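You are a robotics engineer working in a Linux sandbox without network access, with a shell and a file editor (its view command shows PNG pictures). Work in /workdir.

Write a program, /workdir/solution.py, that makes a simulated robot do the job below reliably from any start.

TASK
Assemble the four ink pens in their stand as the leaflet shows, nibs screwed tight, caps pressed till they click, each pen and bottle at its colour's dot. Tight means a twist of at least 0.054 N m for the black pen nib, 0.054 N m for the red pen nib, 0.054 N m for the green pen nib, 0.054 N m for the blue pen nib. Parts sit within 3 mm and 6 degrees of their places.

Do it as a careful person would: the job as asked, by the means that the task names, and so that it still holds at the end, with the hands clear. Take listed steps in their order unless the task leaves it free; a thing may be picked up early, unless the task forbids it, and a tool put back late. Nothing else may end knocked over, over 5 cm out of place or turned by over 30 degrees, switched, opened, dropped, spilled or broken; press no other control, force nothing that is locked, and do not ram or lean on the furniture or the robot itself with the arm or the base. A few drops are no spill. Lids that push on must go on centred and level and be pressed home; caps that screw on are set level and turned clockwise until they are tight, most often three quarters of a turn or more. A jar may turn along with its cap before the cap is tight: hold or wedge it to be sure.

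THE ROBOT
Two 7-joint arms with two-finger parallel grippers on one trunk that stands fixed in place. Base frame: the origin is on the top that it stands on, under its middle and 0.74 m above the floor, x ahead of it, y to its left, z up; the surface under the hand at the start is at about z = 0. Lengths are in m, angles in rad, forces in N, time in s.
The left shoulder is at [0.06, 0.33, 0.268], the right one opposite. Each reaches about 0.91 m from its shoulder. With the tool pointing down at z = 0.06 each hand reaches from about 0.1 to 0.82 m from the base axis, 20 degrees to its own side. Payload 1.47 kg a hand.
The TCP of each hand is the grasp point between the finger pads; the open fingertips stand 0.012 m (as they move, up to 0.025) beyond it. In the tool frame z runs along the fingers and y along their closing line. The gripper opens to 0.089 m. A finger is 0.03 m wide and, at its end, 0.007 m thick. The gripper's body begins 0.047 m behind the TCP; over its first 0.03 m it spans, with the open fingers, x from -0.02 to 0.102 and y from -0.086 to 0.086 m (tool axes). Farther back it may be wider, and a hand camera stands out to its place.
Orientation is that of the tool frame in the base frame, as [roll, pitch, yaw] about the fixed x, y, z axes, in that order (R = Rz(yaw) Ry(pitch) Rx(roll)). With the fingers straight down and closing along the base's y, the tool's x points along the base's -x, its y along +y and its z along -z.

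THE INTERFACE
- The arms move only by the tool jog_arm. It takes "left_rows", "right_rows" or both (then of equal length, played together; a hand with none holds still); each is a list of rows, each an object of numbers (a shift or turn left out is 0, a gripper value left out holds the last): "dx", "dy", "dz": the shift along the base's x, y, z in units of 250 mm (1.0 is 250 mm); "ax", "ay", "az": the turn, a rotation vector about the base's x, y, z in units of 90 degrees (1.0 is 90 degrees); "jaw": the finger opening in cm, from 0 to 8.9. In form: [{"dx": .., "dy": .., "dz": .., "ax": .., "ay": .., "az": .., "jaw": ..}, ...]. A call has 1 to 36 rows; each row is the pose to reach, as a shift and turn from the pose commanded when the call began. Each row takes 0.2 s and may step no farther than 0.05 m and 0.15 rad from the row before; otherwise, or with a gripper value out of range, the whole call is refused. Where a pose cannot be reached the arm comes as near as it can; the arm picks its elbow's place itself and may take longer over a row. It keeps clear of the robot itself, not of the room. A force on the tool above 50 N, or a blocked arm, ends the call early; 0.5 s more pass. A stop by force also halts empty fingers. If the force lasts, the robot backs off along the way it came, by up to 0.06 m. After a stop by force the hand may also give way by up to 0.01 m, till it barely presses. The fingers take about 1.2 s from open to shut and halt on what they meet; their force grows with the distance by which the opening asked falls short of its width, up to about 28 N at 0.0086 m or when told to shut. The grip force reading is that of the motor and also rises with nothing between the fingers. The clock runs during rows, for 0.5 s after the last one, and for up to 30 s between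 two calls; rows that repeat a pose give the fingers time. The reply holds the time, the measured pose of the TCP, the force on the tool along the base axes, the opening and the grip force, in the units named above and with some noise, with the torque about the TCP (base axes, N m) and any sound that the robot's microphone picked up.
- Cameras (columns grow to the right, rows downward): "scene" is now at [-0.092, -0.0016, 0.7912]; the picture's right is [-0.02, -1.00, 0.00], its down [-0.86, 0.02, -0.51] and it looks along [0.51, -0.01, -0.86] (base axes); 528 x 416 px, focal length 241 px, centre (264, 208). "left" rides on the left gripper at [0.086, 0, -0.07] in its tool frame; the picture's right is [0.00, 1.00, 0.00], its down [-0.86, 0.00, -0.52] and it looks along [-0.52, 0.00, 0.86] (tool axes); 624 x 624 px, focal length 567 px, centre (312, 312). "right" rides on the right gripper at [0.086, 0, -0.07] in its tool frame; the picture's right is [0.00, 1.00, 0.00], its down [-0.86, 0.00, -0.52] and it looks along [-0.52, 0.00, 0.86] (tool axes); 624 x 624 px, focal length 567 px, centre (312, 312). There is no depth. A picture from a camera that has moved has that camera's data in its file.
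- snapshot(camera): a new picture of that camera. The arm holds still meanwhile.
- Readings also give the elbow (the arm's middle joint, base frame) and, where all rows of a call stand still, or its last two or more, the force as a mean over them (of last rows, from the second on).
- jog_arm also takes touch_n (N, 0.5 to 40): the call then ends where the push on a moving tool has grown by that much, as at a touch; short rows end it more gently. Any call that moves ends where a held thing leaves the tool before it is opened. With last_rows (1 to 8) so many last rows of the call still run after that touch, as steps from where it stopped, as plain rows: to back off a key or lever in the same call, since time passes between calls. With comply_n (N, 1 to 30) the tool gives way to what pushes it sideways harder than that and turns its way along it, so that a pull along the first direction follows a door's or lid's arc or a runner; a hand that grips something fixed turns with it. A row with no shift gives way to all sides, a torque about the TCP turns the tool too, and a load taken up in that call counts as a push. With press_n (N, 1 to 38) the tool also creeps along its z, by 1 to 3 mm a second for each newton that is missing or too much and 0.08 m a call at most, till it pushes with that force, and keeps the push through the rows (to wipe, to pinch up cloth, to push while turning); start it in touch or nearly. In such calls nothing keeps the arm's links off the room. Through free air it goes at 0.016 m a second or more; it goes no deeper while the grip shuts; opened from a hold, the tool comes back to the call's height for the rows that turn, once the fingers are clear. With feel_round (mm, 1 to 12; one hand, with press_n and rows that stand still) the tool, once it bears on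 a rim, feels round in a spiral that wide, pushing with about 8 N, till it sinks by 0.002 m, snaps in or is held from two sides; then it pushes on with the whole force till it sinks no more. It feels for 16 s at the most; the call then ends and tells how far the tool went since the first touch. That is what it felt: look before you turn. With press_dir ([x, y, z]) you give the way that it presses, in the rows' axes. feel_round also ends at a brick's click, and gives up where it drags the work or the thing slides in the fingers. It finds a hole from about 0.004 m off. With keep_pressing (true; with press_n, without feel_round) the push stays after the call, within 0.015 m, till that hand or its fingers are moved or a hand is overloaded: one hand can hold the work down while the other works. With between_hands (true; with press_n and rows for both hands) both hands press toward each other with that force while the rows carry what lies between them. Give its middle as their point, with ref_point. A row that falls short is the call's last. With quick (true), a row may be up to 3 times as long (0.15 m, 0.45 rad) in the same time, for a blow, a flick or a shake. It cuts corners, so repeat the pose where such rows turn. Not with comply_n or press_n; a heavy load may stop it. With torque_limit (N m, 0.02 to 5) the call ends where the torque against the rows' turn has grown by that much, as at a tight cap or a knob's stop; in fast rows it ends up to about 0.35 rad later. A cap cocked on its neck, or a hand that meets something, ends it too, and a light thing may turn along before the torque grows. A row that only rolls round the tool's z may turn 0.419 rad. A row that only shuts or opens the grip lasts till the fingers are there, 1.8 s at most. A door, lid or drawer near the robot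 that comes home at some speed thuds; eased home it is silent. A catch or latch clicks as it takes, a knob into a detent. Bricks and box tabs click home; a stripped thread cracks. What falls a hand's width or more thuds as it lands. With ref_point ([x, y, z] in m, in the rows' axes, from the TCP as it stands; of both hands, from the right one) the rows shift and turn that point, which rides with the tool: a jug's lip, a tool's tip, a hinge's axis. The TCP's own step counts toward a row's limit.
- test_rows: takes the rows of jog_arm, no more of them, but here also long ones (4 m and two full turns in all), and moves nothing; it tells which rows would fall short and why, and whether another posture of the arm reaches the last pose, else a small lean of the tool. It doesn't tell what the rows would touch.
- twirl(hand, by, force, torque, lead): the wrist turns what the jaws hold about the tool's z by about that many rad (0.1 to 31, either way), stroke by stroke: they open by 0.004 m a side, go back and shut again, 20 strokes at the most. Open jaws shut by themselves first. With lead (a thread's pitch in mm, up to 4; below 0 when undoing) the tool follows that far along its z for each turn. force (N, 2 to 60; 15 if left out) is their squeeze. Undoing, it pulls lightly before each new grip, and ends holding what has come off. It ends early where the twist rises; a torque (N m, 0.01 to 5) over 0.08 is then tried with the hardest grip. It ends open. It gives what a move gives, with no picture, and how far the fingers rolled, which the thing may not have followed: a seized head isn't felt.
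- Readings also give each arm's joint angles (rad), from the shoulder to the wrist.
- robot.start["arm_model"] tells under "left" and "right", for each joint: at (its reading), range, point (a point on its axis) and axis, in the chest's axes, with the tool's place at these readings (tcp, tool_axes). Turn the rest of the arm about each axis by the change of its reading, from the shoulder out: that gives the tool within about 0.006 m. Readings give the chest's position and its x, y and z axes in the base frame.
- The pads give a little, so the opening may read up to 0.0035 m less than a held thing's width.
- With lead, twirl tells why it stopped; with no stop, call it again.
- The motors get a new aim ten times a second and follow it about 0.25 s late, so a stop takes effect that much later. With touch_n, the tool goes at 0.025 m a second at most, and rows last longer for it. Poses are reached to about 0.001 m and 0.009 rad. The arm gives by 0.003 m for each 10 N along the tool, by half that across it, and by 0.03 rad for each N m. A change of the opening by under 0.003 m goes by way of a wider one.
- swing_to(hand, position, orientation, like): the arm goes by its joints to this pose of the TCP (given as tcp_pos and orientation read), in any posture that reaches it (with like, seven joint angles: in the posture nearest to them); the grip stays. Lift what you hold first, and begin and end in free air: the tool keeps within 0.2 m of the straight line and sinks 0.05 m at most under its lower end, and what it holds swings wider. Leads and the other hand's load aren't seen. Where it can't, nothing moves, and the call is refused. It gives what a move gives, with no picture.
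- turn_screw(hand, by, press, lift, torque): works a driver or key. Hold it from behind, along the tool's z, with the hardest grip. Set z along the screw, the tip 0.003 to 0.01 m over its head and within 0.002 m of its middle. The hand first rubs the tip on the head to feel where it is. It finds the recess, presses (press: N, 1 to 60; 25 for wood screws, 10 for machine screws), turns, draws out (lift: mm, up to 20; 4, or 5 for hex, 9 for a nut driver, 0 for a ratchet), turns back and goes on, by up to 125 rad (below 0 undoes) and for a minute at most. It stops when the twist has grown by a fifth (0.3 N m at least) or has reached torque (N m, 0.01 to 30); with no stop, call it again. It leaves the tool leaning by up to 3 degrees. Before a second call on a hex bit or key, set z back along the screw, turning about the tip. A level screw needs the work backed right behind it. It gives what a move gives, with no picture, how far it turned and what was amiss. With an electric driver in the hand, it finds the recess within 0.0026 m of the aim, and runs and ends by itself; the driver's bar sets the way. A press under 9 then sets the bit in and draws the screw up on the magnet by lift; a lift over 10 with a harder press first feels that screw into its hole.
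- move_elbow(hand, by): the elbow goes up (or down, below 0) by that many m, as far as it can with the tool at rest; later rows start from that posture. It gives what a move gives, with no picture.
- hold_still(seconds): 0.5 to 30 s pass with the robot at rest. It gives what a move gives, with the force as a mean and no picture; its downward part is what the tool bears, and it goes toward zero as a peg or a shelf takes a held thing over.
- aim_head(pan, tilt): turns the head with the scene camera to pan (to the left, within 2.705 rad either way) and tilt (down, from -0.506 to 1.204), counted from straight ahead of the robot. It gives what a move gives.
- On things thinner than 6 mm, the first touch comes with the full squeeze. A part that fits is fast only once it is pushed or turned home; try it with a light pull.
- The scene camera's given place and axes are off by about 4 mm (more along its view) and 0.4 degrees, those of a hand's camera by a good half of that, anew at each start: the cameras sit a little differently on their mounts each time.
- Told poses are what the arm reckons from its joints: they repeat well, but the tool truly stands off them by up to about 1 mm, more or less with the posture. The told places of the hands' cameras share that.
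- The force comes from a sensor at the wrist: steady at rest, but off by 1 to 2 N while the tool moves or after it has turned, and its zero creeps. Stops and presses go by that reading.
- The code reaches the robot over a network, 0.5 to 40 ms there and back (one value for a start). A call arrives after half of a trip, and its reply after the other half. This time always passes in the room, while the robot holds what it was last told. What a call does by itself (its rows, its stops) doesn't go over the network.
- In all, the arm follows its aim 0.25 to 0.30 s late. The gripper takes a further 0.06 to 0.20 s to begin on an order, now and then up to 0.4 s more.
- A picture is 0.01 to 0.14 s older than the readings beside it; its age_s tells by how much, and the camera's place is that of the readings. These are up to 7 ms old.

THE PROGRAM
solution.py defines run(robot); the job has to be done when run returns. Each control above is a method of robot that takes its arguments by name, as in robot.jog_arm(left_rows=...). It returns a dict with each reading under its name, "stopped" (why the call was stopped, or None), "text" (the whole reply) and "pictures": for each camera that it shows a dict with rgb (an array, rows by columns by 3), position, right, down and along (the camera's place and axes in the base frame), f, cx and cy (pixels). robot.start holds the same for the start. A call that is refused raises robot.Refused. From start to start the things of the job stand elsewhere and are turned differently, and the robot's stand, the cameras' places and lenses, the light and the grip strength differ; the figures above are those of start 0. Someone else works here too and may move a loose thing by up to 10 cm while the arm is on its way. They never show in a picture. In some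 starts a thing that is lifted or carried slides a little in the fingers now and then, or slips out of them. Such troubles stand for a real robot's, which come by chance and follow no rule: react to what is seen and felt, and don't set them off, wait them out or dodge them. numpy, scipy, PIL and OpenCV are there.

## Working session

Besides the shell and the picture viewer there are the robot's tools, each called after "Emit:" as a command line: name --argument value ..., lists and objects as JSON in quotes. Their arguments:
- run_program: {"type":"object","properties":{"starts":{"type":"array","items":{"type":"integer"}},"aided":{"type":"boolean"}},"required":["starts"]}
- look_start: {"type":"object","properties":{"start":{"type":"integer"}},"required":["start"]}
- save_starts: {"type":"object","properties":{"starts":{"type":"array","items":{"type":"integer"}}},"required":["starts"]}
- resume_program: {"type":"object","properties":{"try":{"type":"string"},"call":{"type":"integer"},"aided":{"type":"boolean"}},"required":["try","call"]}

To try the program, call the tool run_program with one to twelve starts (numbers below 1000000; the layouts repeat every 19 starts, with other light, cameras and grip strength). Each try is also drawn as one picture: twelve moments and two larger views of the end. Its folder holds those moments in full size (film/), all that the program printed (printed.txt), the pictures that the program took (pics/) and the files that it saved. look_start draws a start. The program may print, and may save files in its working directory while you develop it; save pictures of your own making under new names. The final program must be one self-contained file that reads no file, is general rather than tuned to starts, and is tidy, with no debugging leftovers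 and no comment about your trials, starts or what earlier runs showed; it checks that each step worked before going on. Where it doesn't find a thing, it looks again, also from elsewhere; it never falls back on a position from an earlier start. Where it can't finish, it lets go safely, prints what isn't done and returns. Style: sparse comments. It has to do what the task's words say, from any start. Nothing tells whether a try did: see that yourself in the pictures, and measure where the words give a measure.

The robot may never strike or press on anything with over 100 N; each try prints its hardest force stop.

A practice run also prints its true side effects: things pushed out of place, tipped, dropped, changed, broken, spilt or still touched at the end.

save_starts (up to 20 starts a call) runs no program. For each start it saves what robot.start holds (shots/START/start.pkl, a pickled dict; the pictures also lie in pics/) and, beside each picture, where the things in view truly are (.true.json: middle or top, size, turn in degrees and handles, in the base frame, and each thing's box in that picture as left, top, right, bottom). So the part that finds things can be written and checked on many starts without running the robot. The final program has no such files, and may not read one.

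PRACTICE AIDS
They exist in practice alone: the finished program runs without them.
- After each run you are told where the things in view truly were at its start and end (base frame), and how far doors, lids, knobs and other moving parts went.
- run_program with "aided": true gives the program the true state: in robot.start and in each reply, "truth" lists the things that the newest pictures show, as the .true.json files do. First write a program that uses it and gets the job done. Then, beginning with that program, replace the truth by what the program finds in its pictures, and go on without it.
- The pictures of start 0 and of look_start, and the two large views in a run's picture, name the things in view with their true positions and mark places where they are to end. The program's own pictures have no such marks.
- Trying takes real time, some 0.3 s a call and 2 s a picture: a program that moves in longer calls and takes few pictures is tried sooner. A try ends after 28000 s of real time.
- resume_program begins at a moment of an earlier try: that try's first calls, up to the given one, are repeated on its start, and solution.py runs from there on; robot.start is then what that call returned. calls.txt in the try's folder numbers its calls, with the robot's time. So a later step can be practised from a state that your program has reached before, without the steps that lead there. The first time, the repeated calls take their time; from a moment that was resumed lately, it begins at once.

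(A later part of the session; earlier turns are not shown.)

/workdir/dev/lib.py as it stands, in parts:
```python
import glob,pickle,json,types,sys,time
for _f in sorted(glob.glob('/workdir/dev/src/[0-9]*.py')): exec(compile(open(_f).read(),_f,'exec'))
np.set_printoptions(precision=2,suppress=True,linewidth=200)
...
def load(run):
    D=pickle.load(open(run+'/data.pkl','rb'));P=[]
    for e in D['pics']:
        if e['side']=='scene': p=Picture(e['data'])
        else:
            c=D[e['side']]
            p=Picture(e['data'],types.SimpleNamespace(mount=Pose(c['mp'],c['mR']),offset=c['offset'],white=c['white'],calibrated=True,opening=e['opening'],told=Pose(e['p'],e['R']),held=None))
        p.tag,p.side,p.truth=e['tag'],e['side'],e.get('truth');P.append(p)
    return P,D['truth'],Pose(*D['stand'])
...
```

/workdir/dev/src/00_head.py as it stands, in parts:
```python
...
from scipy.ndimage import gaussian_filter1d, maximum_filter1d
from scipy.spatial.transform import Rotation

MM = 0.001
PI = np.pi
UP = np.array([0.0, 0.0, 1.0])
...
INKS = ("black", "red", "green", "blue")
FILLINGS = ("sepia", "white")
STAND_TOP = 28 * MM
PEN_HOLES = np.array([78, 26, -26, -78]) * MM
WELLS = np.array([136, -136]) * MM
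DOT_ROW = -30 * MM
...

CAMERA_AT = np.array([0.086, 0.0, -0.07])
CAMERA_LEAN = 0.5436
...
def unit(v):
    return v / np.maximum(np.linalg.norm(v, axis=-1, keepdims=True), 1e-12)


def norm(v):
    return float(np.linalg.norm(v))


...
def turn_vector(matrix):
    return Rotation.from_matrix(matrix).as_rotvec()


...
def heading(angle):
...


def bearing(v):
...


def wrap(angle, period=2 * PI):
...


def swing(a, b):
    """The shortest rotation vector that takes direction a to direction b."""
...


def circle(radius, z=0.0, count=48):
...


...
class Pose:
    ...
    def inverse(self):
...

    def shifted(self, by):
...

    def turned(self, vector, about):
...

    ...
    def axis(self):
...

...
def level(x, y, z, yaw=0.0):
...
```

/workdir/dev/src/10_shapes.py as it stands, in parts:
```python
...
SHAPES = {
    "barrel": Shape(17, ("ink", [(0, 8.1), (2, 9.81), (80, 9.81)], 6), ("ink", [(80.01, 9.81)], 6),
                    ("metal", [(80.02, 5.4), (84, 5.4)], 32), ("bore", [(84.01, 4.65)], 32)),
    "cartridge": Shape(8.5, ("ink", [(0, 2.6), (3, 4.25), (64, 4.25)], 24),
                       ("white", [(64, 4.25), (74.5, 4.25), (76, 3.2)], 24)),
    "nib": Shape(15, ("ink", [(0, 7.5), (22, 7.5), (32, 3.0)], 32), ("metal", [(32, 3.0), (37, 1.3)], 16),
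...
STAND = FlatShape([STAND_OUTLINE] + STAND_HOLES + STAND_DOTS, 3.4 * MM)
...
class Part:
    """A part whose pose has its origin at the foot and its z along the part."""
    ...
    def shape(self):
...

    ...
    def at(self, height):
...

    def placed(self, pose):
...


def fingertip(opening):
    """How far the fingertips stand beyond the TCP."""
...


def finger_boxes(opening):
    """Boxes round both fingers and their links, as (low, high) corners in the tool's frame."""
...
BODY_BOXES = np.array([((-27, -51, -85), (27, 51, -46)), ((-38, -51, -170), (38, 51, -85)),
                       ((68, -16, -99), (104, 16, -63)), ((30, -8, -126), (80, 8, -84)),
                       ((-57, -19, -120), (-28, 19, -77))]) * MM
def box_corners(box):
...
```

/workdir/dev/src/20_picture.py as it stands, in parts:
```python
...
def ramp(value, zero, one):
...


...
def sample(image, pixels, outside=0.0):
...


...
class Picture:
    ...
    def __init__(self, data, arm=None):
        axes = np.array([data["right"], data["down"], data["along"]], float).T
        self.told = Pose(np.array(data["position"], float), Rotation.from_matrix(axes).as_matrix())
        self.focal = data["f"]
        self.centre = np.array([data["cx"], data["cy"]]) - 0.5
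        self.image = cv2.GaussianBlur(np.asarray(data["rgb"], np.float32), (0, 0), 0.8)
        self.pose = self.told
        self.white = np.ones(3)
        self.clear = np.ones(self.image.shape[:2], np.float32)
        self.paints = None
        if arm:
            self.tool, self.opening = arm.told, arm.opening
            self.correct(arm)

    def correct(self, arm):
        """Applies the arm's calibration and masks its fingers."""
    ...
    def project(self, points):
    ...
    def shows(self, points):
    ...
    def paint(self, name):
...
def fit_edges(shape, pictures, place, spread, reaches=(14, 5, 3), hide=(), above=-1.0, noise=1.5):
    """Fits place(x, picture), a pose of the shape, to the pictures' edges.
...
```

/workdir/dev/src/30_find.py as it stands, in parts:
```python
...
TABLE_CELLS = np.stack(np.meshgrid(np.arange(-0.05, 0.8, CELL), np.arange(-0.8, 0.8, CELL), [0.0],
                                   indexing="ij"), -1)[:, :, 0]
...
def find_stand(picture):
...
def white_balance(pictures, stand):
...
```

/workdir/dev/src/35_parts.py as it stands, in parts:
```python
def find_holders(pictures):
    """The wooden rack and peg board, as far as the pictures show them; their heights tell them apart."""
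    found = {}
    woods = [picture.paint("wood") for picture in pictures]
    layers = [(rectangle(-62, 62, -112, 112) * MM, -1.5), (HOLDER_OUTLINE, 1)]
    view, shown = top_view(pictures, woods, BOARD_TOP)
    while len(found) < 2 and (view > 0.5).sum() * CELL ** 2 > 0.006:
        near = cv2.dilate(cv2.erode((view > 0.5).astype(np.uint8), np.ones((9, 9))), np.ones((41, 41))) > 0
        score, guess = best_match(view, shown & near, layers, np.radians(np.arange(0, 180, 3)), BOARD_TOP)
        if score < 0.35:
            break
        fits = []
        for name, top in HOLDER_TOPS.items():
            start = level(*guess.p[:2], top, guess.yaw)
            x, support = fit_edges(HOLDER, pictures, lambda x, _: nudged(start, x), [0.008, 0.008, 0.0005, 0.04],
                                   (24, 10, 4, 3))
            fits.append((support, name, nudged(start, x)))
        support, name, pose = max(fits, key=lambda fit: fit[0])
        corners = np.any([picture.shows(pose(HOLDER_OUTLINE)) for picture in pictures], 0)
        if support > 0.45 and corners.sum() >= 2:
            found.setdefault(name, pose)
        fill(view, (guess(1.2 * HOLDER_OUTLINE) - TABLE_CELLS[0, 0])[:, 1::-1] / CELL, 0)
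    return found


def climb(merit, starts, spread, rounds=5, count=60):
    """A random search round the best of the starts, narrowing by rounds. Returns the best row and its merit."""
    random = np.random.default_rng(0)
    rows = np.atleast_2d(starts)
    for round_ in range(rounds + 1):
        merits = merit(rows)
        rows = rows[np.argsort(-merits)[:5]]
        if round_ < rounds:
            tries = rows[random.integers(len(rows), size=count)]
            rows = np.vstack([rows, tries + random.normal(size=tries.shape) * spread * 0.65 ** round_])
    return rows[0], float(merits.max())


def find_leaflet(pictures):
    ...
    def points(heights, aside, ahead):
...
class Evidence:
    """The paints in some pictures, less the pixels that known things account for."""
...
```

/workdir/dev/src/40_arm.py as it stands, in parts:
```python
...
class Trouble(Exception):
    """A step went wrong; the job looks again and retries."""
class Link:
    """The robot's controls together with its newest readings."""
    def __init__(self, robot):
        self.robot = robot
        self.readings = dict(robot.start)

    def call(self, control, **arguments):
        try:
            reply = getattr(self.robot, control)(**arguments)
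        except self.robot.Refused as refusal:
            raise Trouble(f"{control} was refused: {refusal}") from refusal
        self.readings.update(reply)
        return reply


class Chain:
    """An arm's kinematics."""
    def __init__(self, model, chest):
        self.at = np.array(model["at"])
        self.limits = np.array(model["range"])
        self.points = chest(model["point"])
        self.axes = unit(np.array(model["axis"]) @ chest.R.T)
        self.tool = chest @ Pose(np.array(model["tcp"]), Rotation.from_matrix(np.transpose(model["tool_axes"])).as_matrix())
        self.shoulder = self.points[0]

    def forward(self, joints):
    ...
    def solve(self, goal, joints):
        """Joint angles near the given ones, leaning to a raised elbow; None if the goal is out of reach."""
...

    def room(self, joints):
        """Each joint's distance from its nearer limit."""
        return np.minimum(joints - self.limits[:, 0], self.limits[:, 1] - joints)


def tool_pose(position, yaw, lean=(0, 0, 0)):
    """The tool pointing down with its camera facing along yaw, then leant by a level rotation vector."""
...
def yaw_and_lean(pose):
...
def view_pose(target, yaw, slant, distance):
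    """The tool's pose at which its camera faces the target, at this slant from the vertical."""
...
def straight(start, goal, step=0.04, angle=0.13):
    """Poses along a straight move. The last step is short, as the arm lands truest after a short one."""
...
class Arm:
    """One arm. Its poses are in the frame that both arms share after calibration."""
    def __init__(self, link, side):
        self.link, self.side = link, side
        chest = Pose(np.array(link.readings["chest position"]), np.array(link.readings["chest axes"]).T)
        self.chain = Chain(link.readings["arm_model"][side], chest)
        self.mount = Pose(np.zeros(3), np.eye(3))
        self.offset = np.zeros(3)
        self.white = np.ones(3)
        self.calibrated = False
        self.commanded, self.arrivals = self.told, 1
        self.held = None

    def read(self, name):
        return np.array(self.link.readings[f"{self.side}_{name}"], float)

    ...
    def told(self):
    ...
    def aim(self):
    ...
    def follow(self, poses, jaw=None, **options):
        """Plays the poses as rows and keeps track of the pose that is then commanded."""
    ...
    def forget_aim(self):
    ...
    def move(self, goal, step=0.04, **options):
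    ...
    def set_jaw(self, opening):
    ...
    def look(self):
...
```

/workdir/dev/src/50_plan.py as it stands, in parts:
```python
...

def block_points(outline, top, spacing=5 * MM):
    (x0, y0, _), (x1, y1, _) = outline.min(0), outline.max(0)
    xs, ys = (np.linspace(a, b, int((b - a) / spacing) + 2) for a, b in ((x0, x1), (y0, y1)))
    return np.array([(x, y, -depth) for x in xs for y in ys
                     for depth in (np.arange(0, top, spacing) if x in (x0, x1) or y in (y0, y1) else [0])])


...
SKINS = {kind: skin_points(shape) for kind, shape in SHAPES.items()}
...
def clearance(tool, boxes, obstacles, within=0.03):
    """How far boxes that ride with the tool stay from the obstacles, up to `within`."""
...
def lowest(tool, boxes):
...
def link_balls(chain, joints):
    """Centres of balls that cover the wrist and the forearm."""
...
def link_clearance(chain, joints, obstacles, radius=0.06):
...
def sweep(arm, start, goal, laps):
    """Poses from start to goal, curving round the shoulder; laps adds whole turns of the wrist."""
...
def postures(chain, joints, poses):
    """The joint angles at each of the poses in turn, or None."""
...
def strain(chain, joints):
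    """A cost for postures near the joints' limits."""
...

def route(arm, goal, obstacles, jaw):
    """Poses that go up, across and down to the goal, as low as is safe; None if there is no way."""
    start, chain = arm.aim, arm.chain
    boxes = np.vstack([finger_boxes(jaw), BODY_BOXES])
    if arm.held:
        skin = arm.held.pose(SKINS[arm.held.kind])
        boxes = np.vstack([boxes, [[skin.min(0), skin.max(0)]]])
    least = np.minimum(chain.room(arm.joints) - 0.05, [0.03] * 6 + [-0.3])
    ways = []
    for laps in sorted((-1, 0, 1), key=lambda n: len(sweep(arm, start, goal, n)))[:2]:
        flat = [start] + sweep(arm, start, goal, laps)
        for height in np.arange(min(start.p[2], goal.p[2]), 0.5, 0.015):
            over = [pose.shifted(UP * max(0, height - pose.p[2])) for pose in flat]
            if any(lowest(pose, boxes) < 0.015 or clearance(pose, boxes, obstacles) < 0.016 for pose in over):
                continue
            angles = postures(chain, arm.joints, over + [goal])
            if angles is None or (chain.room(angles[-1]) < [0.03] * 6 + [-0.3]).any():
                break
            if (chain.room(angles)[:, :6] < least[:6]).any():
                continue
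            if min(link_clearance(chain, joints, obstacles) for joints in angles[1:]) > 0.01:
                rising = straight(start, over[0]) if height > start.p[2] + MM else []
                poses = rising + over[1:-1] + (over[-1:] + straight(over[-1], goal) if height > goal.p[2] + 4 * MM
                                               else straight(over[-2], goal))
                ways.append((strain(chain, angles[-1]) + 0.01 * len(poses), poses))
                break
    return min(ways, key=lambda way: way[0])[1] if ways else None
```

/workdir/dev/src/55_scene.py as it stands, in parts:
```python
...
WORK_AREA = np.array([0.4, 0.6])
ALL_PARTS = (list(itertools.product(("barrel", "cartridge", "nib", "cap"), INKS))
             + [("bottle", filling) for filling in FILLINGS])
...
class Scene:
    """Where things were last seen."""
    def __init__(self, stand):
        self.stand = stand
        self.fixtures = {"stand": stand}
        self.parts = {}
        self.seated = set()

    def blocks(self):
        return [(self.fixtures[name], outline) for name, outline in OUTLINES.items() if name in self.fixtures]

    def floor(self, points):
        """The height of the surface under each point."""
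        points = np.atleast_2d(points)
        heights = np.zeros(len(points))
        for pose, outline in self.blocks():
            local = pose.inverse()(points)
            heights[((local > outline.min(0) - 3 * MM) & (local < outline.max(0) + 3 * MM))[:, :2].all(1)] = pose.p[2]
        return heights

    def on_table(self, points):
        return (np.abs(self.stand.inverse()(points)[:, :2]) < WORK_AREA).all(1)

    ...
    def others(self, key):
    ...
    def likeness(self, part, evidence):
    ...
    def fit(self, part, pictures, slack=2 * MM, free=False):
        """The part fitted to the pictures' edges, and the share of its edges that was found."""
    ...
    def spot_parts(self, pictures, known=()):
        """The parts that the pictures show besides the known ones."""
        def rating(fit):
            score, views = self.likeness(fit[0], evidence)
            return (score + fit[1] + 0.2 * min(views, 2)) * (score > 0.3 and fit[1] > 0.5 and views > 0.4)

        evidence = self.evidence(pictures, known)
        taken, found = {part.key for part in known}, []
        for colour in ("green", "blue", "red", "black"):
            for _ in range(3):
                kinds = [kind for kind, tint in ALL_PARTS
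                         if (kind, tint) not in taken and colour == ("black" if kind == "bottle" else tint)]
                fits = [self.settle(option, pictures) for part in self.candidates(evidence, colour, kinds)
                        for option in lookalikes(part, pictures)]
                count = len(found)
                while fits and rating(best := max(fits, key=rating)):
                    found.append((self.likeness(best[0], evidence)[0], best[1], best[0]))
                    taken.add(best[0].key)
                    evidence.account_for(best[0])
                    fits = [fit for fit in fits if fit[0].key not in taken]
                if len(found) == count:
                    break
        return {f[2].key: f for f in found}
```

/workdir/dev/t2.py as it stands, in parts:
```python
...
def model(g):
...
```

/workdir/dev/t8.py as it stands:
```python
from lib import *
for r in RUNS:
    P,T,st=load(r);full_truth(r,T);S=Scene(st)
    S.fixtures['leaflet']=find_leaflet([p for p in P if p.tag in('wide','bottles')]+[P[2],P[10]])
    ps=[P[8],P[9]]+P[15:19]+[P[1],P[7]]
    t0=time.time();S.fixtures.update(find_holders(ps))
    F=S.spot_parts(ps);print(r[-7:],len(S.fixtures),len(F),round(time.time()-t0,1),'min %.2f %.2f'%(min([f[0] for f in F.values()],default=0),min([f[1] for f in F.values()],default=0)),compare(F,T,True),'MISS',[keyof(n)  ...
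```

```bash
cd /workdir/dev
python3 - <<'E'
s=open('src/40_arm.py').read()
s=s.replace('''        self.readings = dict(robot.start)

''','''        self.readings = dict(robot.start)
        self.clicks = 0

''')
s=s.replace('''        self.readings.update(reply)
        return reply
''','''        self.readings.update(reply)
        self.clicks += any(line.startswith("heard") and ("snap" in line or "click" in line)
                           for line in reply.get("text", "").splitlines())
        return reply
''')
s=s.replace('''        self.tool = chest @ Pose(np.array(model["tcp"]), Rotation.from_matrix(np.transpose(model["tool_axes"])).as_matrix())
        self.shoulder = self.points[0]
''','''        axes = Rotation.from_matrix(np.transpose(model["tool_axes"])).as_matrix()
        self.tool = chest @ Pose(np.array(model["tcp"]), axes)
        self.shoulder = self.points[0]
''')
s=s.replace('''    def room(self, joints):''','''    def posture(self, goal):
        """The natural joint angles for a pose, elbow up; None if it has none within the limits."""
        yaw, lean = yaw_and_lean(goal)
        wrist = goal.p - 0.25 * goal.axis
        azimuth = bearing(wrist - self.shoulder)
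        senses = np.sign(self.axes[:, 2])
        joints = np.array([senses[0] * azimuth, -0.3, 0, 2.5, 0, 0.85, senses[6] * wrap(yaw - azimuth - PI)])
        for share in np.linspace(0, 1, int(norm(lean) / 0.4) + 1)[::-1]:
            solved = self.solve(goal.turned(-share * lean, wrist), joints)
            joints = joints if solved is None else solved
        joints[6] = wrap(joints[6])
        return joints if solved is not None and self.room(joints).min() > 0.04 else None

    def room(self, joints):''')
s=s.replace('''        self.link, self.side = link, side
''','''        self.link, self.side = link, side
        self.sense = 1 if side == "left" else -1
''')
s=s.replace('''        self.held = None

''','''        self.held = None
        self.parked = False

''',1)
open('src/40_arm.py','w').write(s)

s=open('src/50_plan.py').read()
a=s.index('def route(')
s=s[:a]+'''def hand_boxes(jaw, held=None):
    boxes = [finger_boxes(jaw), BODY_BOXES]
    if held:
        skin = held.pose(SKINS[held.kind])
        boxes.append([[skin.min(0), skin.max(0)]])
    return np.vstack(boxes)


def arm_skin(arm):
    ball = 0.06 * unit(np.array([v for v in itertools.product((-1.0, 0, 1), repeat=3) if any(v)]))
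    corners = np.vstack([box_corners(box) for box in hand_boxes(arm.opening, arm.held)])
    return np.vstack([(link_balls(arm.chain, arm.joints)[:, None] + ball).reshape(-1, 3),
                      (arm.pose(corners)[:, None] + 0.3 * ball[::2]).reshape(-1, 3)])


def route(arm, goal, obstacles, jaw):
    """Poses that go up, across above all loose things, and down to the goal; None if there is no way."""
    start, chain = arm.aim, arm.chain
    boxes = hand_boxes(jaw, arm.held)
    least = np.minimum(chain.room(arm.joints) - 0.05, 0.02)
    ways = []
    for laps in sorted((-1, 0, 1), key=lambda n: len(sweep(arm, start, goal, n)))[:2]:
        flat = [start] + sweep(arm, start, goal, laps)
        bottoms = [lowest(pose, boxes) for pose in flat]
        for height in np.arange(SAFE_HEIGHT, 0.4, 0.015):
            over = [pose.shifted(UP * max(0, height - bottom)) for pose, bottom in zip(flat, bottoms)]
            if any(clearance(pose, boxes, obstacles) < 0.016 for pose in over):
                continue
            angles = postures(chain, arm.joints, over + [goal])
            if angles is None or (chain.room(angles[-1]) < [0.01] * 6 + [-0.2]).any():
                break
            if (chain.room(angles)[:, :6] < least[:6]).any():
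                continue
            if min(link_clearance(chain, joints, obstacles) for joints in angles[1:]) > 0.005:
                rising = straight(start, over[0]) if height > bottoms[0] + MM else []
                sinking = (over[-1:] + straight(over[-1], goal) if height > bottoms[-1] + 4 * MM
                           else straight(over[-2], goal))
                poses = rising + over[1:-1] + sinking
                ways.append((strain(chain, angles[-1]) + 0.01 * len(poses), poses))
                break
    return min(ways, key=lambda way: way[0])[1] if ways else None


def standing_grasps(part):
    tip = fingertip(part.shape.width)
    yaws = part.pose.yaw + np.radians(np.arange(0, 360, 60 if part.kind == "barrel" else 15))
    for yaw, tilt, (rank, height) in itertools.product(yaws, (0, 0.25, -0.25, 0.5, -0.5), enumerate(GRIPS[part.kind])):
        tool = tool_pose(part.at(height * MM + tip), yaw)
        yield 0.5 * rank + 4 * abs(tilt), tool.turned(tool.R[:, 1] * tilt, part.at((height + 8) * MM))


def lying_grasps(part, floor):
    """The hand leans over the part's top end, so that it need not turn quite level to stand the part up."""
    tip, start = fingertip(part.shape.width), GRIPS[part.kind][-1] * MM
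    way = bearing(part.pose.axis)
    for camera, lean in itertools.product((1, -1), np.radians([10, 20, 30, 40, 50, 60])):
        angle = max(lean + np.arcsin(part.pose.axis[2]), 0.02)
        depth = min(part.at(start + 6 * MM)[2] - floor - TIP_GAP, 9 * MM)
        corner = part.at(start + min(depth / np.tan(angle), 2 * PAD_HALF * np.cos(angle) - 9 * MM))
        corner[2] = max(floor + TIP_GAP, corner[2] - 9 * MM)
        tool = tool_pose(np.zeros(3), way + PI * (camera > 0), np.cross(UP, heading(way)) * lean)
        yield abs(angle - 0.5), tool.shifted(corner - tool([camera * PAD_HALF, 0, tip]))


def gripped(part, tool):
    """The part in the tool's frame once the fingers have centred it and squared its flats."""
    pose = tool.inverse() @ part.pose
    pinch = pose.p + pose.axis * (([0, 0, 0.015] - pose.p) @ pose.axis)
    pose = pose.turned(swing(pose.axis, unit(pose.axis * [1, 0, 1])), pinch).shifted(pinch * [0, -1, 0])
    across = np.array([0.0, 1.0, 0.0])
    return part.placed(Pose(pose.p, np.column_stack([np.cross(across, pose.axis), across, pose.axis])))


'''
s=s.replace('''def block_points(''','''SAFE_HEIGHT = 0.105
TIP_GAP = 1.5 * MM
JAW_MARGIN = 10 * MM
WIDE_OPEN = 0.089
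GRIPS = {"barrel": (56, 64), "cartridge": (59,), "nib": (7, 14), "cap": (20, 27), "bottle": (26, 31)}


def block_points(''',1)
open('src/50_plan.py','w').write(s)
s=open('src/00_head.py').read()
s=s.replace('CAMERA_AT =','PAD_HALF = 15.5 * MM\nCAMERA_AT =')
open('src/00_head.py','w').write(s)

s=open('src/55_scene.py').read()
s=s.replace('''                    found.append((self.likeness(best[0], evidence)[0], best[1], best[0]))
''','''                    note("  spotted", best[0], self.likeness(best[0], evidence), best[1])
                    found.append(best[0])
''')
s=s.replace('''        return {f[2].key: f for f in found}
''','''        return found

    def confirm(self, part, pictures, slack=2 * MM):
        """The part refitted, if the pictures show it where it is thought to be."""
        fitted, support = self.fit(part, pictures, slack)
        score, views = self.likeness(fitted, Evidence(pictures))
        note("  confirm", part, (fitted.middle - part.middle) * 1000, score, views, support)
        return fitted if score > 0.2 and support > 0.4 and score + support > 0.85 else None

    def update(self, pictures):
        self.fixtures.update(find_holders(pictures))
        for key, part in list(self.parts.items()):
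            if key not in self.seated and self.likeness(part, Evidence(pictures))[1] > 0.8:
                del self.parts[key]
        self.parts.update((part.key, part) for part in self.spot_parts(pictures, list(self.parts.values())))
''')
open('src/55_scene.py','w').write(s)
E
cat > src/60_hands.py <<'E'
# ---------------------------------------------------------------- moving and looking

CALIBRATION_VIEWS = ((1.0, 0.85, 0.23), (1.2, 0.15, 0.24), (2.7, 0.54, 0.2), (4.1, 0.3, 0.3), (4.2, 0.62, 0.2))
SURVEY_VIEWS = ((1.0, 0.7, 0.34), (1.6, 0.2, 0.45), (2.2, 0.7, 0.34))


class Worker:
    """The two arms at the table. One works at a time while the other waits aside."""

    def __init__(self, robot):
        self.link = Link(robot)
        self.arms = [Arm(self.link, "left"), Arm(self.link, "right")]
        self.scene = None
        self.random = np.random.default_rng(0)
        posts = [(arm.chain.shoulder, 0.07) for arm in self.arms] + [(np.array([-0.1, 0, 0]), 0.05)]
        self.body = np.vstack([circle(radius, z, 24) + at * [1, 1, 0] for at, radius in posts
                               for z in np.arange(0, 0.2, 0.02)])

    def other(self, arm):
        return self.arms[arm is self.arms[0]]

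    def nearest_arms(self, point):
        return sorted(self.arms, key=lambda arm: abs(point[1] - arm.chain.shoulder[1]))

    def obstacles(self, but=None):
        return np.vstack([self.body, self.scene.obstacles(but)]) if self.scene else self.body

    def effort(self, arm, tool, obstacles):
        """How awkward this pose is for the arm; infinite if it is out of reach or too near to something."""
        joints = arm.chain.posture(tool)
        if joints is None or self.scene and not self.scene.on_table(link_balls(arm.chain, joints), 0.04).all():
            return np.inf
        gap = link_clearance(arm.chain, joints, obstacles)
        return strain(arm.chain, joints) + float(ramp(gap, 0.04, 0.01)) if gap > 0.01 else np.inf

    def travel(self, arm, goal, jaw=None):
        obstacles = np.vstack([self.obstacles(), arm_skin(self.other(arm))])
        poses = route(arm, goal, obstacles, jaw or arm.opening)
        if poses is None:
            raise Trouble(f"the {arm.side} arm has no clear way")
        stopped = arm.follow(poses, jaw)["stopped"]
        if stopped or norm(arm.pose.p - goal.p) > 5 * MM:
            raise Trouble(f"the {arm.side} arm did not arrive ({stopped})")
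        natural = arm.chain.posture(goal)
        if natural is not None:
            sag = arm.chain.forward(natural)[1][3, 2] - arm.chain.forward(arm.joints)[1][3, 2]
            if sag > 0.025:
                self.link.call("move_elbow", hand=arm.side, by=float(sag))

    def park(self, arm):
        if not arm.parked:
            aside = max(0.36, 0.47 + arm.sense * self.scene.stand.p[1]) if self.scene else 0.42
            self.travel(arm, tool_pose([0.33, arm.sense * aside, 0.33], arm.sense * 1.9), WIDE_OPEN)
            arm.parked = True

    def go(self, arm, goal, jaw=None):
        self.park(self.other(arm))
        arm.parked = False
        self.travel(arm, goal, jaw)

    def view(self, arm, target, turned, slant, distance):
        """A picture of the target as near to the wished-for view as the arm can take it, in a list of one or none."""
        azimuth, obstacles, boxes = bearing(target - arm.chain.shoulder), self.obstacles(), hand_boxes(WIDE_OPEN)
        for farther, more in itertools.product((0, 0.07), (0, 0.4, -0.4, 0.8, 1.4, 2.2, 3.0)):
            tool = view_pose(target, azimuth + arm.sense * (turned + more), slant, distance + farther)
            if (lowest(tool, boxes) > 0.08 and clearance(tool, boxes, obstacles) > 0.025
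                    and self.effort(arm, tool, obstacles) < 1):
                try:
                    self.go(arm, tool, WIDE_OPEN)
                except Trouble as trouble:
                    note("view:", trouble)
                    continue
                return [arm.look()]
        note("no view", arm.side, target, turned)
        return []

    def views(self, arm, target, wishes, more=0.0):
        return [picture for turned, *rest in wishes for picture in self.view(arm, target, turned + more, *rest)]

    def find_bearings(self):
        """Finds the stand and the leaflet, and calibrates both hand cameras on the stand."""
        for x, y in ((0.31, -0.02), (0.31, 0.15), (0.31, -0.2), (0.42, 0.0), (0.22, 0.0)):
            pictures = self.view(self.arms[y < -0.1], np.array([x, y, 0.03]), 0.95, 0.2, 0.46)
            stand = pictures and find_stand(pictures[0])
            if stand:
                break
        else:
            raise Trouble("the stand is not in sight")
        self.scene = scene = Scene(level(*stand.p[:2], STAND_TOP, stand.yaw))
        self.arms[1].parked = False
        pictures += self.look_behind_stand(self.arms[0])
        scene.place_leaflet(pictures)
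        for arm in self.arms:
            self.calibrate(arm)
            own = [picture for picture in pictures if picture.side == arm.side]
            for picture in own:
                picture.correct(arm)
            pictures += self.views(arm, scene.stand([0.02, 0.32 * arm.sense, 0]), SURVEY_VIEWS)
            if not own:
                pictures += self.look_behind_stand(arm)
        scene.place_leaflet(pictures)
        scene.update(pictures)

    def look_behind_stand(self, arm):
        return [picture for y, turned in ((0.1, 1.0), (-0.1, 0.8))
                for picture in self.view(arm, self.scene.stand([0.12, y * arm.sense, 0]), turned, 0.5, 0.45)]

    def calibrate(self, arm):
        scene, pictures = self.scene, []
        for more in (0.0, 0.5, -0.3):
            pictures += self.views(arm, scene.stand([-0.01, 0, 0]), CALIBRATION_VIEWS, more)
            mount, stand, support = calibrate(pictures, scene.stand)
            note("cal", arm.side, mount.p * 1000, turn_vector(mount.R) * 1000, stand.p * 1000, stand.yaw, support, len(pictures))
            if support > 0.7 and len(pictures) > 3:
                break
        else:
            raise Trouble(f"the {arm.side} camera does not show the stand clearly")
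        if not self.other(arm).calibrated:
            scene.fixtures["stand"] = level(*stand.p[:2], STAND_TOP, stand.yaw)
        arm.mount, arm.offset, arm.calibrated = mount, scene.stand.p - stand.p, True
        for picture in pictures:
            picture.correct(arm)
        arm.white = white_balance(pictures, scene.stand)
        for picture in pictures:
            picture.correct(arm)
        scene.places = read_dots(pictures, scene.stand)

    def survey(self, spot, more=0.0):
        spot = spot * [1, 1, 0] + 0.02 * UP
        pictures = []
        for arm in self.nearest_arms(spot):
            if len(pictures) < 2:
                pictures += self.views(arm, spot, SURVEY_VIEWS, more)
        if pictures:
            self.scene.update(pictures)

    def search(self, key, near):
        """Looks round the table, first near this point, until the part is seen."""
        spots = self.scene.stand([(x, y, 0) for x in (-0.12, 0.12) for y in (-0.46, -0.23, 0, 0.23, 0.46)])
        spots = sorted(spots, key=lambda spot: norm(spot - near))
        for spot, more in [(near, 0.0), (near, 2.8)] + [(spot, self.random.uniform(0, 3)) for spot in spots]:
            self.survey(spot, more)
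            if key in self.scene.parts:
                return
        raise Trouble("it is nowhere in sight")


E
cat > src/70_job.py <<'E'
# ---------------------------------------------------------------- the job

@dataclass(frozen=True)
class Seat:
    """Heights in mm: where a part's foot enters, where it comes to rest, where it ends, and what the fingers must clear."""
    mouth: float
    rest: float
    home: float
    ledge: float


SEATS = {"barrel": Seat(28, 6, 6, 28), "cartridge": Seat(90, 28, 28, 90), "nib": Seat(104, 89.4, 86, 86),
         "cap": Seat(128, 87.5, 86, 86), "bottle": Seat(28, 6, 6, 28)}
NIB_TORQUE = 0.1
NIB_LEAD = 1.1
NIB_THREAD = 6 * PI
ATTEMPTS = 7


class Job(Worker):
    def __init__(self, robot):
        super().__init__(robot)
        self.done = set()
        self.last_seen = {}
        self.boldness = 0.0

    def seat_pose(self, key, height, yaw=0.0):
        stand = self.scene.stand
        return level(*stand([0, self.scene.places[key[1]], 0])[:2], height * MM, stand.yaw + yaw)

    def cheapest(self, arm, options, jaw, obstacles, count=1):
        """The best of some (cost, tool pose) options that the arm can reach from above with room for the hand."""
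        boxes, rated = hand_boxes(jaw), []
        options = [(cost + self.boldness * self.random.random(), tool) for cost, tool in options]
        for cost, tool in sorted(options, key=lambda option: option[0]):
            if len(rated) >= count and cost >= rated[count - 1][0]:
                break
            if lowest(tool, BODY_BOXES) < 4 * MM or (gap := clearance(tool, boxes, obstacles, 0.012)) < 1.5 * MM:
                continue
            cost += 1.5 * ramp(gap, 0.012, 0) ** 2
            if len(rated) >= count and cost >= rated[count - 1][0]:
                continue
            cost += self.effort(arm, tool, obstacles)
            if cost < np.inf and all(clearance(tool.shifted(UP * rise), boxes, obstacles, 0.002) > 1.5 * MM
                                     for rise in (0.015, 0.03, 0.05, 0.07, 0.1)):
                rated = sorted(rated + [(cost, tool)], key=lambda option: option[0])
        return rated[:count]

    def seatings(self, arm, held):
        """The best way to hold this part in its seat, as a list of one (cost, tool pose) or none."""
        seat, options = SEATS[held.kind], []
        for yaw in np.radians(np.arange(0, 360, 60 if held.kind == "barrel" else 15)):
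            tool = self.seat_pose(held.key, seat.rest, yaw) @ held.pose.inverse()
            short = (seat.ledge + 2) * MM - lowest(tool, finger_boxes(held.shape.width))
            options.append((0.2 * abs(wrap(yaw_and_lean(tool)[0] - arm.sense * PI / 2)), tool.shifted(UP * max(0, short))))
        obstacles = self.obstacles(held.key)
        beside = np.linalg.norm((obstacles - self.seat_pose(held.key, 0).p)[:, :2], axis=1) > 0.012
        return self.cheapest(arm, options, held.shape.width + JAW_MARGIN, obstacles[beside])

    def set_downs(self, arm, held):
        """The best way to stand this part on a free spot of the table, as a list of one (cost, tool pose) or none."""
        obstacles, options = self.obstacles(held.key), []
        spots = TABLE_CELLS[::20, ::20].reshape(-1, 3)
        reach = np.linalg.norm((spots - arm.chain.shoulder)[:, :2], axis=1)
        free = cKDTree(obstacles[:, :2]).query(spots[:, :2])[0] > 0.055
        upright = held.pose.inverse()
        lean = yaw_and_lean(upright)[1]
        upright = upright.turned(-unit(lean) * np.clip(norm(lean) - 1.15, 0, 0.18), np.zeros(3))
        rise = max(MM - lowest(upright, finger_boxes(held.shape.width)), -(upright @ held.pose)(SKINS[held.kind])[:, 2].min())
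        for spot in spots[free & (reach > 0.26) & (reach < 0.6) & (spots[:, 0] > 0.1) & self.scene.on_table(spots, -0.06)]:
            for yaw in np.arange(16) * PI / 8:
                options.append((3 * norm(spot - self.last_seen[held.key]), level(*spot[:2], rise, yaw) @ upright))
        return self.cheapest(arm, options, held.shape.width + 2 * JAW_MARGIN, obstacles)

    def needs_standing_up(self, part):
        return not part.upright and part.kind not in ("barrel", "cartridge")

    def plan_pick(self, part):
        """The arm and the grasp with which the part can be both taken and put where it goes."""
        floor = self.scene.floor(part.middle)[0]
        grasps = list(standing_grasps(part) if part.upright else lying_grasps(part, floor))
        endings = self.set_downs if self.needs_standing_up(part) else self.seatings
        plans = []
        for rank, arm in enumerate(self.nearest_arms(0.7 * part.middle + 0.3 * self.seat_pose(part.key, 0).p)):
            for cost, tool in self.cheapest(arm, grasps, part.shape.width + JAW_MARGIN, self.obstacles(part.key), 5):
                if not any(plan[0] < cost + rank + 0.5 for plan in plans):
                    plans += [(cost + rank + more, arm, tool) for more, _ in endings(arm, gripped(part, tool))]
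            if any(plan[0] < 1.5 for plan in plans):
                break
        if not plans:
            raise Trouble("there is no room to grasp it")
        note(" plans", [(round(c, 2), a.side, round(yaw_and_lean(t)[0], 2), round(norm(yaw_and_lean(t)[1]), 2)) for c, a, t in plans])
        return min(plans, key=lambda plan: plan[0])[1:]

    def lower(self, arm, goal, force):
        """Moves gently to the goal; tells whether something was touched on the way."""
        return bool(arm.move(goal, 5 * MM, touch_n=force)["stopped"])

    def pick(self, part):
        arm, grasp = self.plan_pick(part)
        jaw = part.shape.width + JAW_MARGIN
        rise = UP * max(SAFE_HEIGHT - lowest(grasp, hand_boxes(jaw)), 0.04)
        self.go(arm, grasp.shifted(rise), jaw)
        seen = self.scene.confirm(part, [arm.look()], 3 * MM)
        if not seen:
            raise Trouble("it is no longer where it was")
        grasp = seen.pose @ part.pose.inverse() @ grasp
        grasp = grasp.turned(turn_vector(part.pose.R @ seen.pose.R.T) * [1, 1, 0], grasp([0, 0, 0.02]))
        arm.move(grasp.shifted(rise - 4 * MM * UP))
        if self.lower(arm, grasp, 4) and arm.pose.p[2] > grasp.p[2] + 2.5 * MM:
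            raise Trouble("the hand met something on its way down")
        arm.set_jaw(0)
        note(" shut", arm.opening, (arm.pose.inverse() @ seen.pose).p * 1000, arm.read("ft_force"))
        if abs(arm.opening - part.shape.width) > 3 * MM:
            raise Trouble("the fingers did not close on it")
        arm.held = gripped(seen, arm.pose)
        del self.scene.parts[part.key]
        arm.move(arm.aim.shifted(UP * 0.03), 0.01)
        self.check_hold(arm)
        return arm

    def check_hold(self, arm):
        if arm.opening < arm.held.shape.width - 3 * MM:
            raise Trouble("it slipped out of the fingers")

    def refit_held(self, arm, picture):
        """Measures whether the part has slid in the fingers, and tells by how much."""
        def place(x, _=None):
            return arm.pose @ held.pose.turned([0, x[3], 0], np.array([0, 0, 0.015])).shifted(x[:3])

        self.check_hold(arm)
        held = arm.held
        still, firm = fit_edges(held.shape, [picture], place, [0.4 * MM, 0.4 * MM, 0.3 * MM, 0.003], (4, 3))
        slid, loose = fit_edges(held.shape, [picture], place, [2 * MM, 0.4 * MM, 4 * MM, 0.03], (24, 8, 3))
        note(" in hand", still * 1000, firm, slid * 1000, loose)
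        x = slid if loose > firm + 0.08 else still
        arm.held = held.placed(arm.pose.inverse() @ place(x))

    def drift(self, picture):
        """How far the stand seems shifted from this posture."""
        stand = self.scene.stand
        x, support = fit_edges(STAND, [picture], lambda x, _: stand.shifted(x), [0.6 * MM, 0.6 * MM, 0.2 * MM], (5, 3),
                               self.scene.parts.values())
        note(" drift", x * 1000, support)
        return x * [1, 1, 0] * (support > 0.5 and norm(x) < 2 * MM)

    def stand_up(self, arm):
        for _, tool in self.set_downs(arm, arm.held):
            self.go(arm, tool.shifted(UP * (SAFE_HEIGHT - lowest(tool, hand_boxes(arm.opening, arm.held)))))
            self.check_hold(arm)
            if self.lower(arm, tool, 4) and arm.pose.p[2] > tool.p[2] + 8 * MM:
                break
            self.release(arm, 2 * JAW_MARGIN)
            part = self.scene.parts[self.key]
            self.scene.parts[part.key] = part.placed(level(*part.pose.p[:2], 0))
            return
        raise Trouble("there is no free spot to stand it up on")

    def release(self, arm, margin=JAW_MARGIN):
        part, arm.held = arm.held.placed(arm.pose @ arm.held.pose), None
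        arm.set_jaw(part.shape.width + margin)
        self.scene.parts[part.key] = part
        self.withdraw(arm, part)

    def withdraw(self, arm, part):
        top = part.pose(SKINS[part.kind])[:, 2].max()
        arm.move(arm.aim.shifted(UP * (top + 0.02 - lowest(arm.aim, finger_boxes(arm.opening)))), 0.015)

    def insert(self, arm):
        """Lowers the held part into its seat, and keeps hold of it."""
        key, seat = arm.held.key, SEATS[arm.held.kind]
        ways = self.seatings(arm, arm.held)
        if not ways:
            raise Trouble("there is no room to put it in")
        target = ways[0][1] @ arm.held.pose

        def tool_at(height):
            return Pose(target.p * [1, 1, 0] + height * MM * UP, target.R) @ arm.held.pose.inverse()

        def foot():
            return arm.pose(arm.held.pose.p)[2] / MM

        self.go(arm, tool_at(seat.mouth + 16))
        picture = arm.look()
        self.refit_held(arm, picture)
        target = target.shifted(self.drift(picture))
        deepest = max(seat.rest - 1.5, seat.ledge + 1.5 - lowest(tool_at(0), finger_boxes(arm.opening)) / MM)
        arm.move(tool_at(seat.mouth + 8))
        self.lower(arm, tool_at(deepest), 4)
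        note(" lowered", foot(), deepest, arm.read("ft_force"))
        self.check_hold(arm)
        if foot() > deepest + 3.5:
            reply = arm.follow([arm.aim] * 3, press_n=8, feel_round=4, press_dir=[0, 0, -1])
            note(" felt", foot(), reply["text"][-300:])
            self.check_hold(arm)
        if foot() > deepest + 3.5:
            raise Trouble("it does not go in")

    def grip_seated(self, key, jaw):
        """Puts the open fingers of an upright hand round a part that is in its seat."""
        part = self.scene.parts[key]
        held = gripped(part, next(standing_grasps(part))[1])
        for arm in sorted(self.arms, key=lambda arm: arm.parked):
            for _, tool in self.seatings(arm, held):
                self.go(arm, tool.shifted(UP * 0.05), jaw)
                self.lower(arm, tool, 4)
                return arm
        raise Trouble("there is no room to get at it")

    def screw(self, arm, key):
        rolled = 0.0
        for _ in range(3):
            reply = self.link.call("twirl", hand=arm.side, by=24, lead=NIB_LEAD, torque=NIB_TORQUE)
            arm.held = None
            arm.forget_aim()
            rolled += float(reply.get("fingers rolled", 0))
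            note(" twirl", rolled, reply["stopped"])
            if reply["stopped"]:
                break
        arm.set_jaw(SHAPES["nib"].width + JAW_MARGIN)
        self.withdraw(arm, self.scene.parts[key])
        if "twist" not in (reply["stopped"] or "") or rolled < NIB_THREAD - 2:
            raise Trouble("it did not screw tight")

    def press(self, arm, clicks):
        for force in (11, 15, 19):
            if self.link.clicks == clicks:
                arm.follow([arm.aim] * 3, press_n=force, press_dir=[0, 0, -1])
                note(" press", force, self.link.clicks - clicks, arm.pose(arm.held.pose.p)[2] * 1000)
        self.release(arm)
        if self.link.clicks == clicks:
            raise Trouble("it did not click")

    def install(self, key):
        scene, (kind, _) = self.scene, key
        self.key = key
        if key not in scene.parts:
            self.search(key, self.last_seen.get(key, scene.stand([0, 0.3 if kind in ("barrel", "cartridge") else -0.3, 0])))
        self.last_seen[key] = scene.parts[key].middle
        if self.needs_standing_up(scene.parts[key]):
            self.stand_up(self.pick(scene.parts[key]))
            self.last_seen[key] = scene.parts[key].middle
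        arm = self.pick(scene.parts[key])
        clicks = self.link.clicks
        self.insert(arm)
        home = Part(*key, self.seat_pose(key, SEATS[kind].home))
        scene.parts[key] = home
        if kind == "nib":
            self.screw(arm, key)
        elif kind == "cap":
            self.press(arm, clicks)
        else:
            self.release(arm)
        scene.parts[key] = home
        if not scene.confirm(home, [arm.look()], MM):
            note("NOT CONFIRMED")
        scene.seated.add(key)
        self.done.add(key)

    def recover(self, key):
        """Lets go of whatever is held, lifts the hands clear and forgets where the part was."""
        for arm in self.arms:
            if not arm.parked:
                arm.held = None
                arm.set_jaw(min(max(arm.opening, SHAPES[key[0]].width) + JAW_MARGIN, WIDE_OPEN))
                arm.move(arm.aim.shifted(UP * max(0.0, 0.15 - lowest(arm.aim, hand_boxes(arm.opening)))), 0.015)
        self.scene.parts.pop(key, None)

    def step(self, kind):
        """Installs all parts of one kind; one that gives trouble is tried again after the others."""
        waiting = sorted((key for key in ALL_PARTS if key[0] == kind), key=lambda key: -self.scene.places[key[1]])
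        for key in waiting:
            for attempt in range(ATTEMPTS):
                self.boldness = 0.4 * max(0, attempt - 1)
                try:
                    note("INSTALL", key, attempt)
                    self.install(key)
                    break
                except Trouble as trouble:
                    print(f"{key[1]} {kind}: {trouble}")
                    note("TROUBLE", key, trouble)
                    self.recover(key)
        return self.done.issuperset(waiting)

    def work(self):
        try:
            self.find_bearings()
            all(self.step(kind) for kind in SEATS)
            for arm in self.arms:
                self.park(arm)
        except Trouble as trouble:
            print(trouble)
        missing = [f"{colour} {kind}" for kind, colour in ALL_PARTS if (kind, colour) not in self.done]
        print("Not done: " + ", ".join(missing) if missing else "All pens are assembled and both bottles are in place.")


def run(robot):
    Job(robot).work()
E
python3 - <<'E'
s=open('src/00_head.py').read()
s=s.replace('from scipy.spatial.transform','from scipy.spatial import cKDTree\nfrom scipy.spatial.transform')
open('src/00_head.py','w').write(s)
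s=open('src/55_scene.py').read()
s=s.replace('''        self.stand = stand
        self.fixtures = {"stand": stand}
        self.parts = {}
        self.seated = set()
''','''        self.fixtures = {"stand": stand}
        self.places = {}
        self.parts = {}
        self.seated = set()

    @property
    def stand(self):
        return self.fixtures["stand"]

    def place_leaflet(self, pictures):
        leaflet = find_leaflet(pictures)
        if leaflet:
            self.fixtures["leaflet"] = leaflet
''')
s=s.replace('''def on_table(self, points):
        return (np.abs(self.stand.inverse()(points)[:, :2]) < WORK_AREA).all(1)''','''def on_table(self, points, margin=0.0):
        return (np.abs(self.stand.inverse()(points)[:, :2]) < WORK_AREA + margin).all(1)''')
open('src/55_scene.py','w').write(s)
s=open('src/20_picture.py').read()
s=s.replace('self.tool, self.opening = arm.told, arm.opening','self.side, self.tool, self.opening = arm.side, arm.told, arm.opening')
open('src/20_picture.py','w').write(s)
s=open('src/30_find.py').read()
s+='''def read_dots(pictures, stand):
    """Where along the stand each colour's pen or bottle belongs."""
    def share(paint, y):
        spots = stand(circle(4 * MM, 0, 8) + [DOT_ROW, y, 0])
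        return np.mean(np.concatenate([[0]] + [sample(p.paint(paint), p.project(spots))[p.shows(spots)] for p in pictures]))

    places = {}
    for colours, ys in ((INKS, PEN_HOLES), (FILLINGS, WELLS)):
        shares = {pair: share(*pair) for pair in itertools.product(colours, ys)}
        order = max(itertools.permutations(ys), key=lambda order: sum(shares[pair] for pair in zip(colours, order)))
        places.update(zip(colours, order))
    return places


'''
open('src/30_find.py','w').write(s)
s=open('lib.py').read()
s=s.replace("types.SimpleNamespace(mount=","types.SimpleNamespace(side=e['side'],mount=").replace("for _f in sorted","def note(*a): pass\nfor _f in sorted",1)
open('lib.py','w').write(s)
E
cat > x_log.py <<'E'


import pickle, time, traceback
np.set_printoptions(precision=2,suppress=True,linewidth=250)
_LOG=open('log.txt','w'); _S=dict(n=0,t=0,truth={},pics=[],job=None,hist=[])
def _fmt(a):
    if isinstance(a,Part): return f"{a.colour}-{a.kind}@{np.round(a.middle*1000,1)} t{np.degrees(np.arccos(np.clip(a.pose.axis[2],-1,1))):.0f}"
    if isinstance(a,(float,np.floating)): return f"{a:.3f}"
    if isinstance(a,tuple): return '('+' '.join(map(_fmt,a))+')'
    return str(a).replace('\n',' | ')
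def note(*a): print(f"{_S['n']:4d} {_S['t']:6.1f}",*map(_fmt,a),file=_LOG,flush=True)
_call=Link.call
def _logged(self,control,**k):
    r=_call(self,control,**k); _S['n']+=1; _S['t']=self.readings.get('t',0); job=_S['job']
    extra=[l for l in r.get('text','').split('\n') if l.startswith('heard')]
    if extra or (r.get('stopped') and 'as much as was asked' not in r['stopped']): note('  !',control,extra,r.get('stopped'))
    if control=='move_elbow': note('  elbow',k,self.readings[k['hand']+'_joint angles'])
    for t in r.get('truth',[]) if control=='snapshot' else []:
        o=_S['truth'].get(t['name'])
        if o and ('holder' in t['name'] or 'leaflet' in t['name']) and norm(np.subtract(o['centre'],t['centre']))>0.002: note('  MOVED',t['name'],o['centre'],t['centre'],o['yaw'],t['yaw'])
        _S['truth'][t['name']]=t
    _S['hist'].append((_S['n'],control,{a:b for a,b in k.items() if 'rows' not in a},{a:b for a,b in r.items() if a not in('pictures','truth')}))
    if control=='snapshot' and k['camera']!='scene':
        arm=job.arms[k['camera']=='right']; d=dict(r['pictures'][arm.side]); d['rgb']=cv2.imencode('.png',np.asarray(d['rgb'],np.uint8))[1]
        sc=job.scene; P=lambda q:(q.p,q.R)
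        _S['pics'].append(dict(n=_S['n'],side=arm.side,data=d,p=arm.told.p,R=arm.told.R,opening=arm.opening,truth=r.get('truth'),held=arm.held and (arm.held.key,P(arm.held.pose)),
            scene=sc and dict(fix={n:P(q) for n,q in sc.fixtures.items()},parts={n:P(q.pose) for n,q in sc.parts.items()},seated=set(sc.seated),places=sc.places)))
        if arm.held and r.get('truth'):
            for t in r['truth']:
                w=t['name'].split()
                if w[-1]==arm.held.kind and w[0]==arm.held.colour.replace('white','pen'):
                    note('  true in hand',(arm.pose.inverse()(t['centre'])-arm.held.middle)*1000,'tilt',t['tilt'])
    return r
Link.call=_logged
def run(robot):
    job=_S['job']=Job(robot); t0=time.time()
    try: job.work()
    except Exception: note(traceback.format_exc()); raise
    finally:
        note('END done',len(job.done),'real',time.time()-t0,'cpu',time.process_time())
        pickle.dump(dict(pics=_S['pics'],truth=_S['truth'],hist=_S['hist'],start={k:v for k,v in robot.start.items() if k!='pictures'},**{a.side:dict(mp=a.mount.p,mR=a.mount.R,offset=a.offset,white=a.white) for a in job.arms}),open('data.pkl','wb'))
E
./build.sh dev/x_log.py; df -h /workdir | tail -1; du -sh /workdir/runs
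```

```text
/dev/vda        252G  2.2G   80G   3% /
691M	/workdir/runs
```

Emit:
run_program --starts '[1]' --aided true

```text
start 1: the program ran to its end; ended at 1111 s after 508 calls; force stops 0; side effects: none; picture: runs/011_start1/film.png
truly, at the start (base frame, m): black pen barrel middle [0.422, 0.254, 0.048], turned -116.0 degrees; red pen barrel middle [0.469, 0.231, 0.048], turned -116.0 degrees; green pen barrel middle [0.328, 0.298, 0.048], turned -116.0 degrees; green ink cartridge middle [0.446, 0.184, 0.044], turned -116.0 degrees; blue pen barrel middle [0.375, 0.276, 0.048], turned -116.0 degrees; blue ink cartridge middle [0.399, 0.207, 0.044], turned -116.0 degrees; sepia ink bottle middle [0.391, -0.218, 0.032], turned -11.0 degrees; pen cleaner bottle middle [0.389, 0.068, 0.032], turned 173.0 degrees; black pen nib middle [0.379, -0.325, 0.021], turned 133.0 degrees; red pen nib middle [0.34, -0.349, 0.033], turned -147.0 degrees; red pen cap middle [0.261, -0.489, 0.024], turned 43.0 degrees; green pen cap middle [0.351, -0.421, 0.036], turned -90.0 degrees; blue pen cap middle [0.42, -0.461, 0.024], turned -7.0 degrees; leaflet middle [0.581, -0.204, 0.133], turned -81.0 degrees; nib holder middle [0.325, -0.395, 0.011], turned -90.0 degrees; barrel holder middle [0.387, 0.241, 0.013], turned -116.0 degrees
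truly, at the end (base frame, m): black pen barrel middle [0.306, -0.002, 0.048], turned 147.0 degrees; green pen barrel middle [0.306, -0.106, 0.048], turned -154.0 degrees; blue pen barrel middle [0.306, -0.158, 0.048], turned 152.0 degrees; sepia ink bottle middle [0.391, -0.218, 0.032], turned -11.0 degrees; pen cleaner bottle middle [0.389, 0.068, 0.032], turned 173.0 degrees; black pen cap middle [0.184, -0.457, 0.024], turned 81.0 degrees; red pen cap middle [0.261, -0.489, 0.024], turned 43.0 degrees; green pen cap middle [0.351, -0.421, 0.036], turned -90.0 degrees; blue pen cap middle [0.42, -0.461, 0.024], turned -7.0 degrees; barrel holder middle [0.387, 0.242, 0.013], turned -115.0 degrees; nib holder middle [0.325, -0.395, 0.011], turned -90.0 degrees
blue nib: it did not screw tight
blue nib: there is no room to grasp it
blue nib: there is no room to grasp it
blue nib: it is no longer where it was
blue nib: it is nowhere in sight
blue nib: there is no room to grasp it
blue nib: it is no longer where it was
Not done: blue nib, black cap, red cap, green cap, blue cap, sepia bottle, white bottle
```

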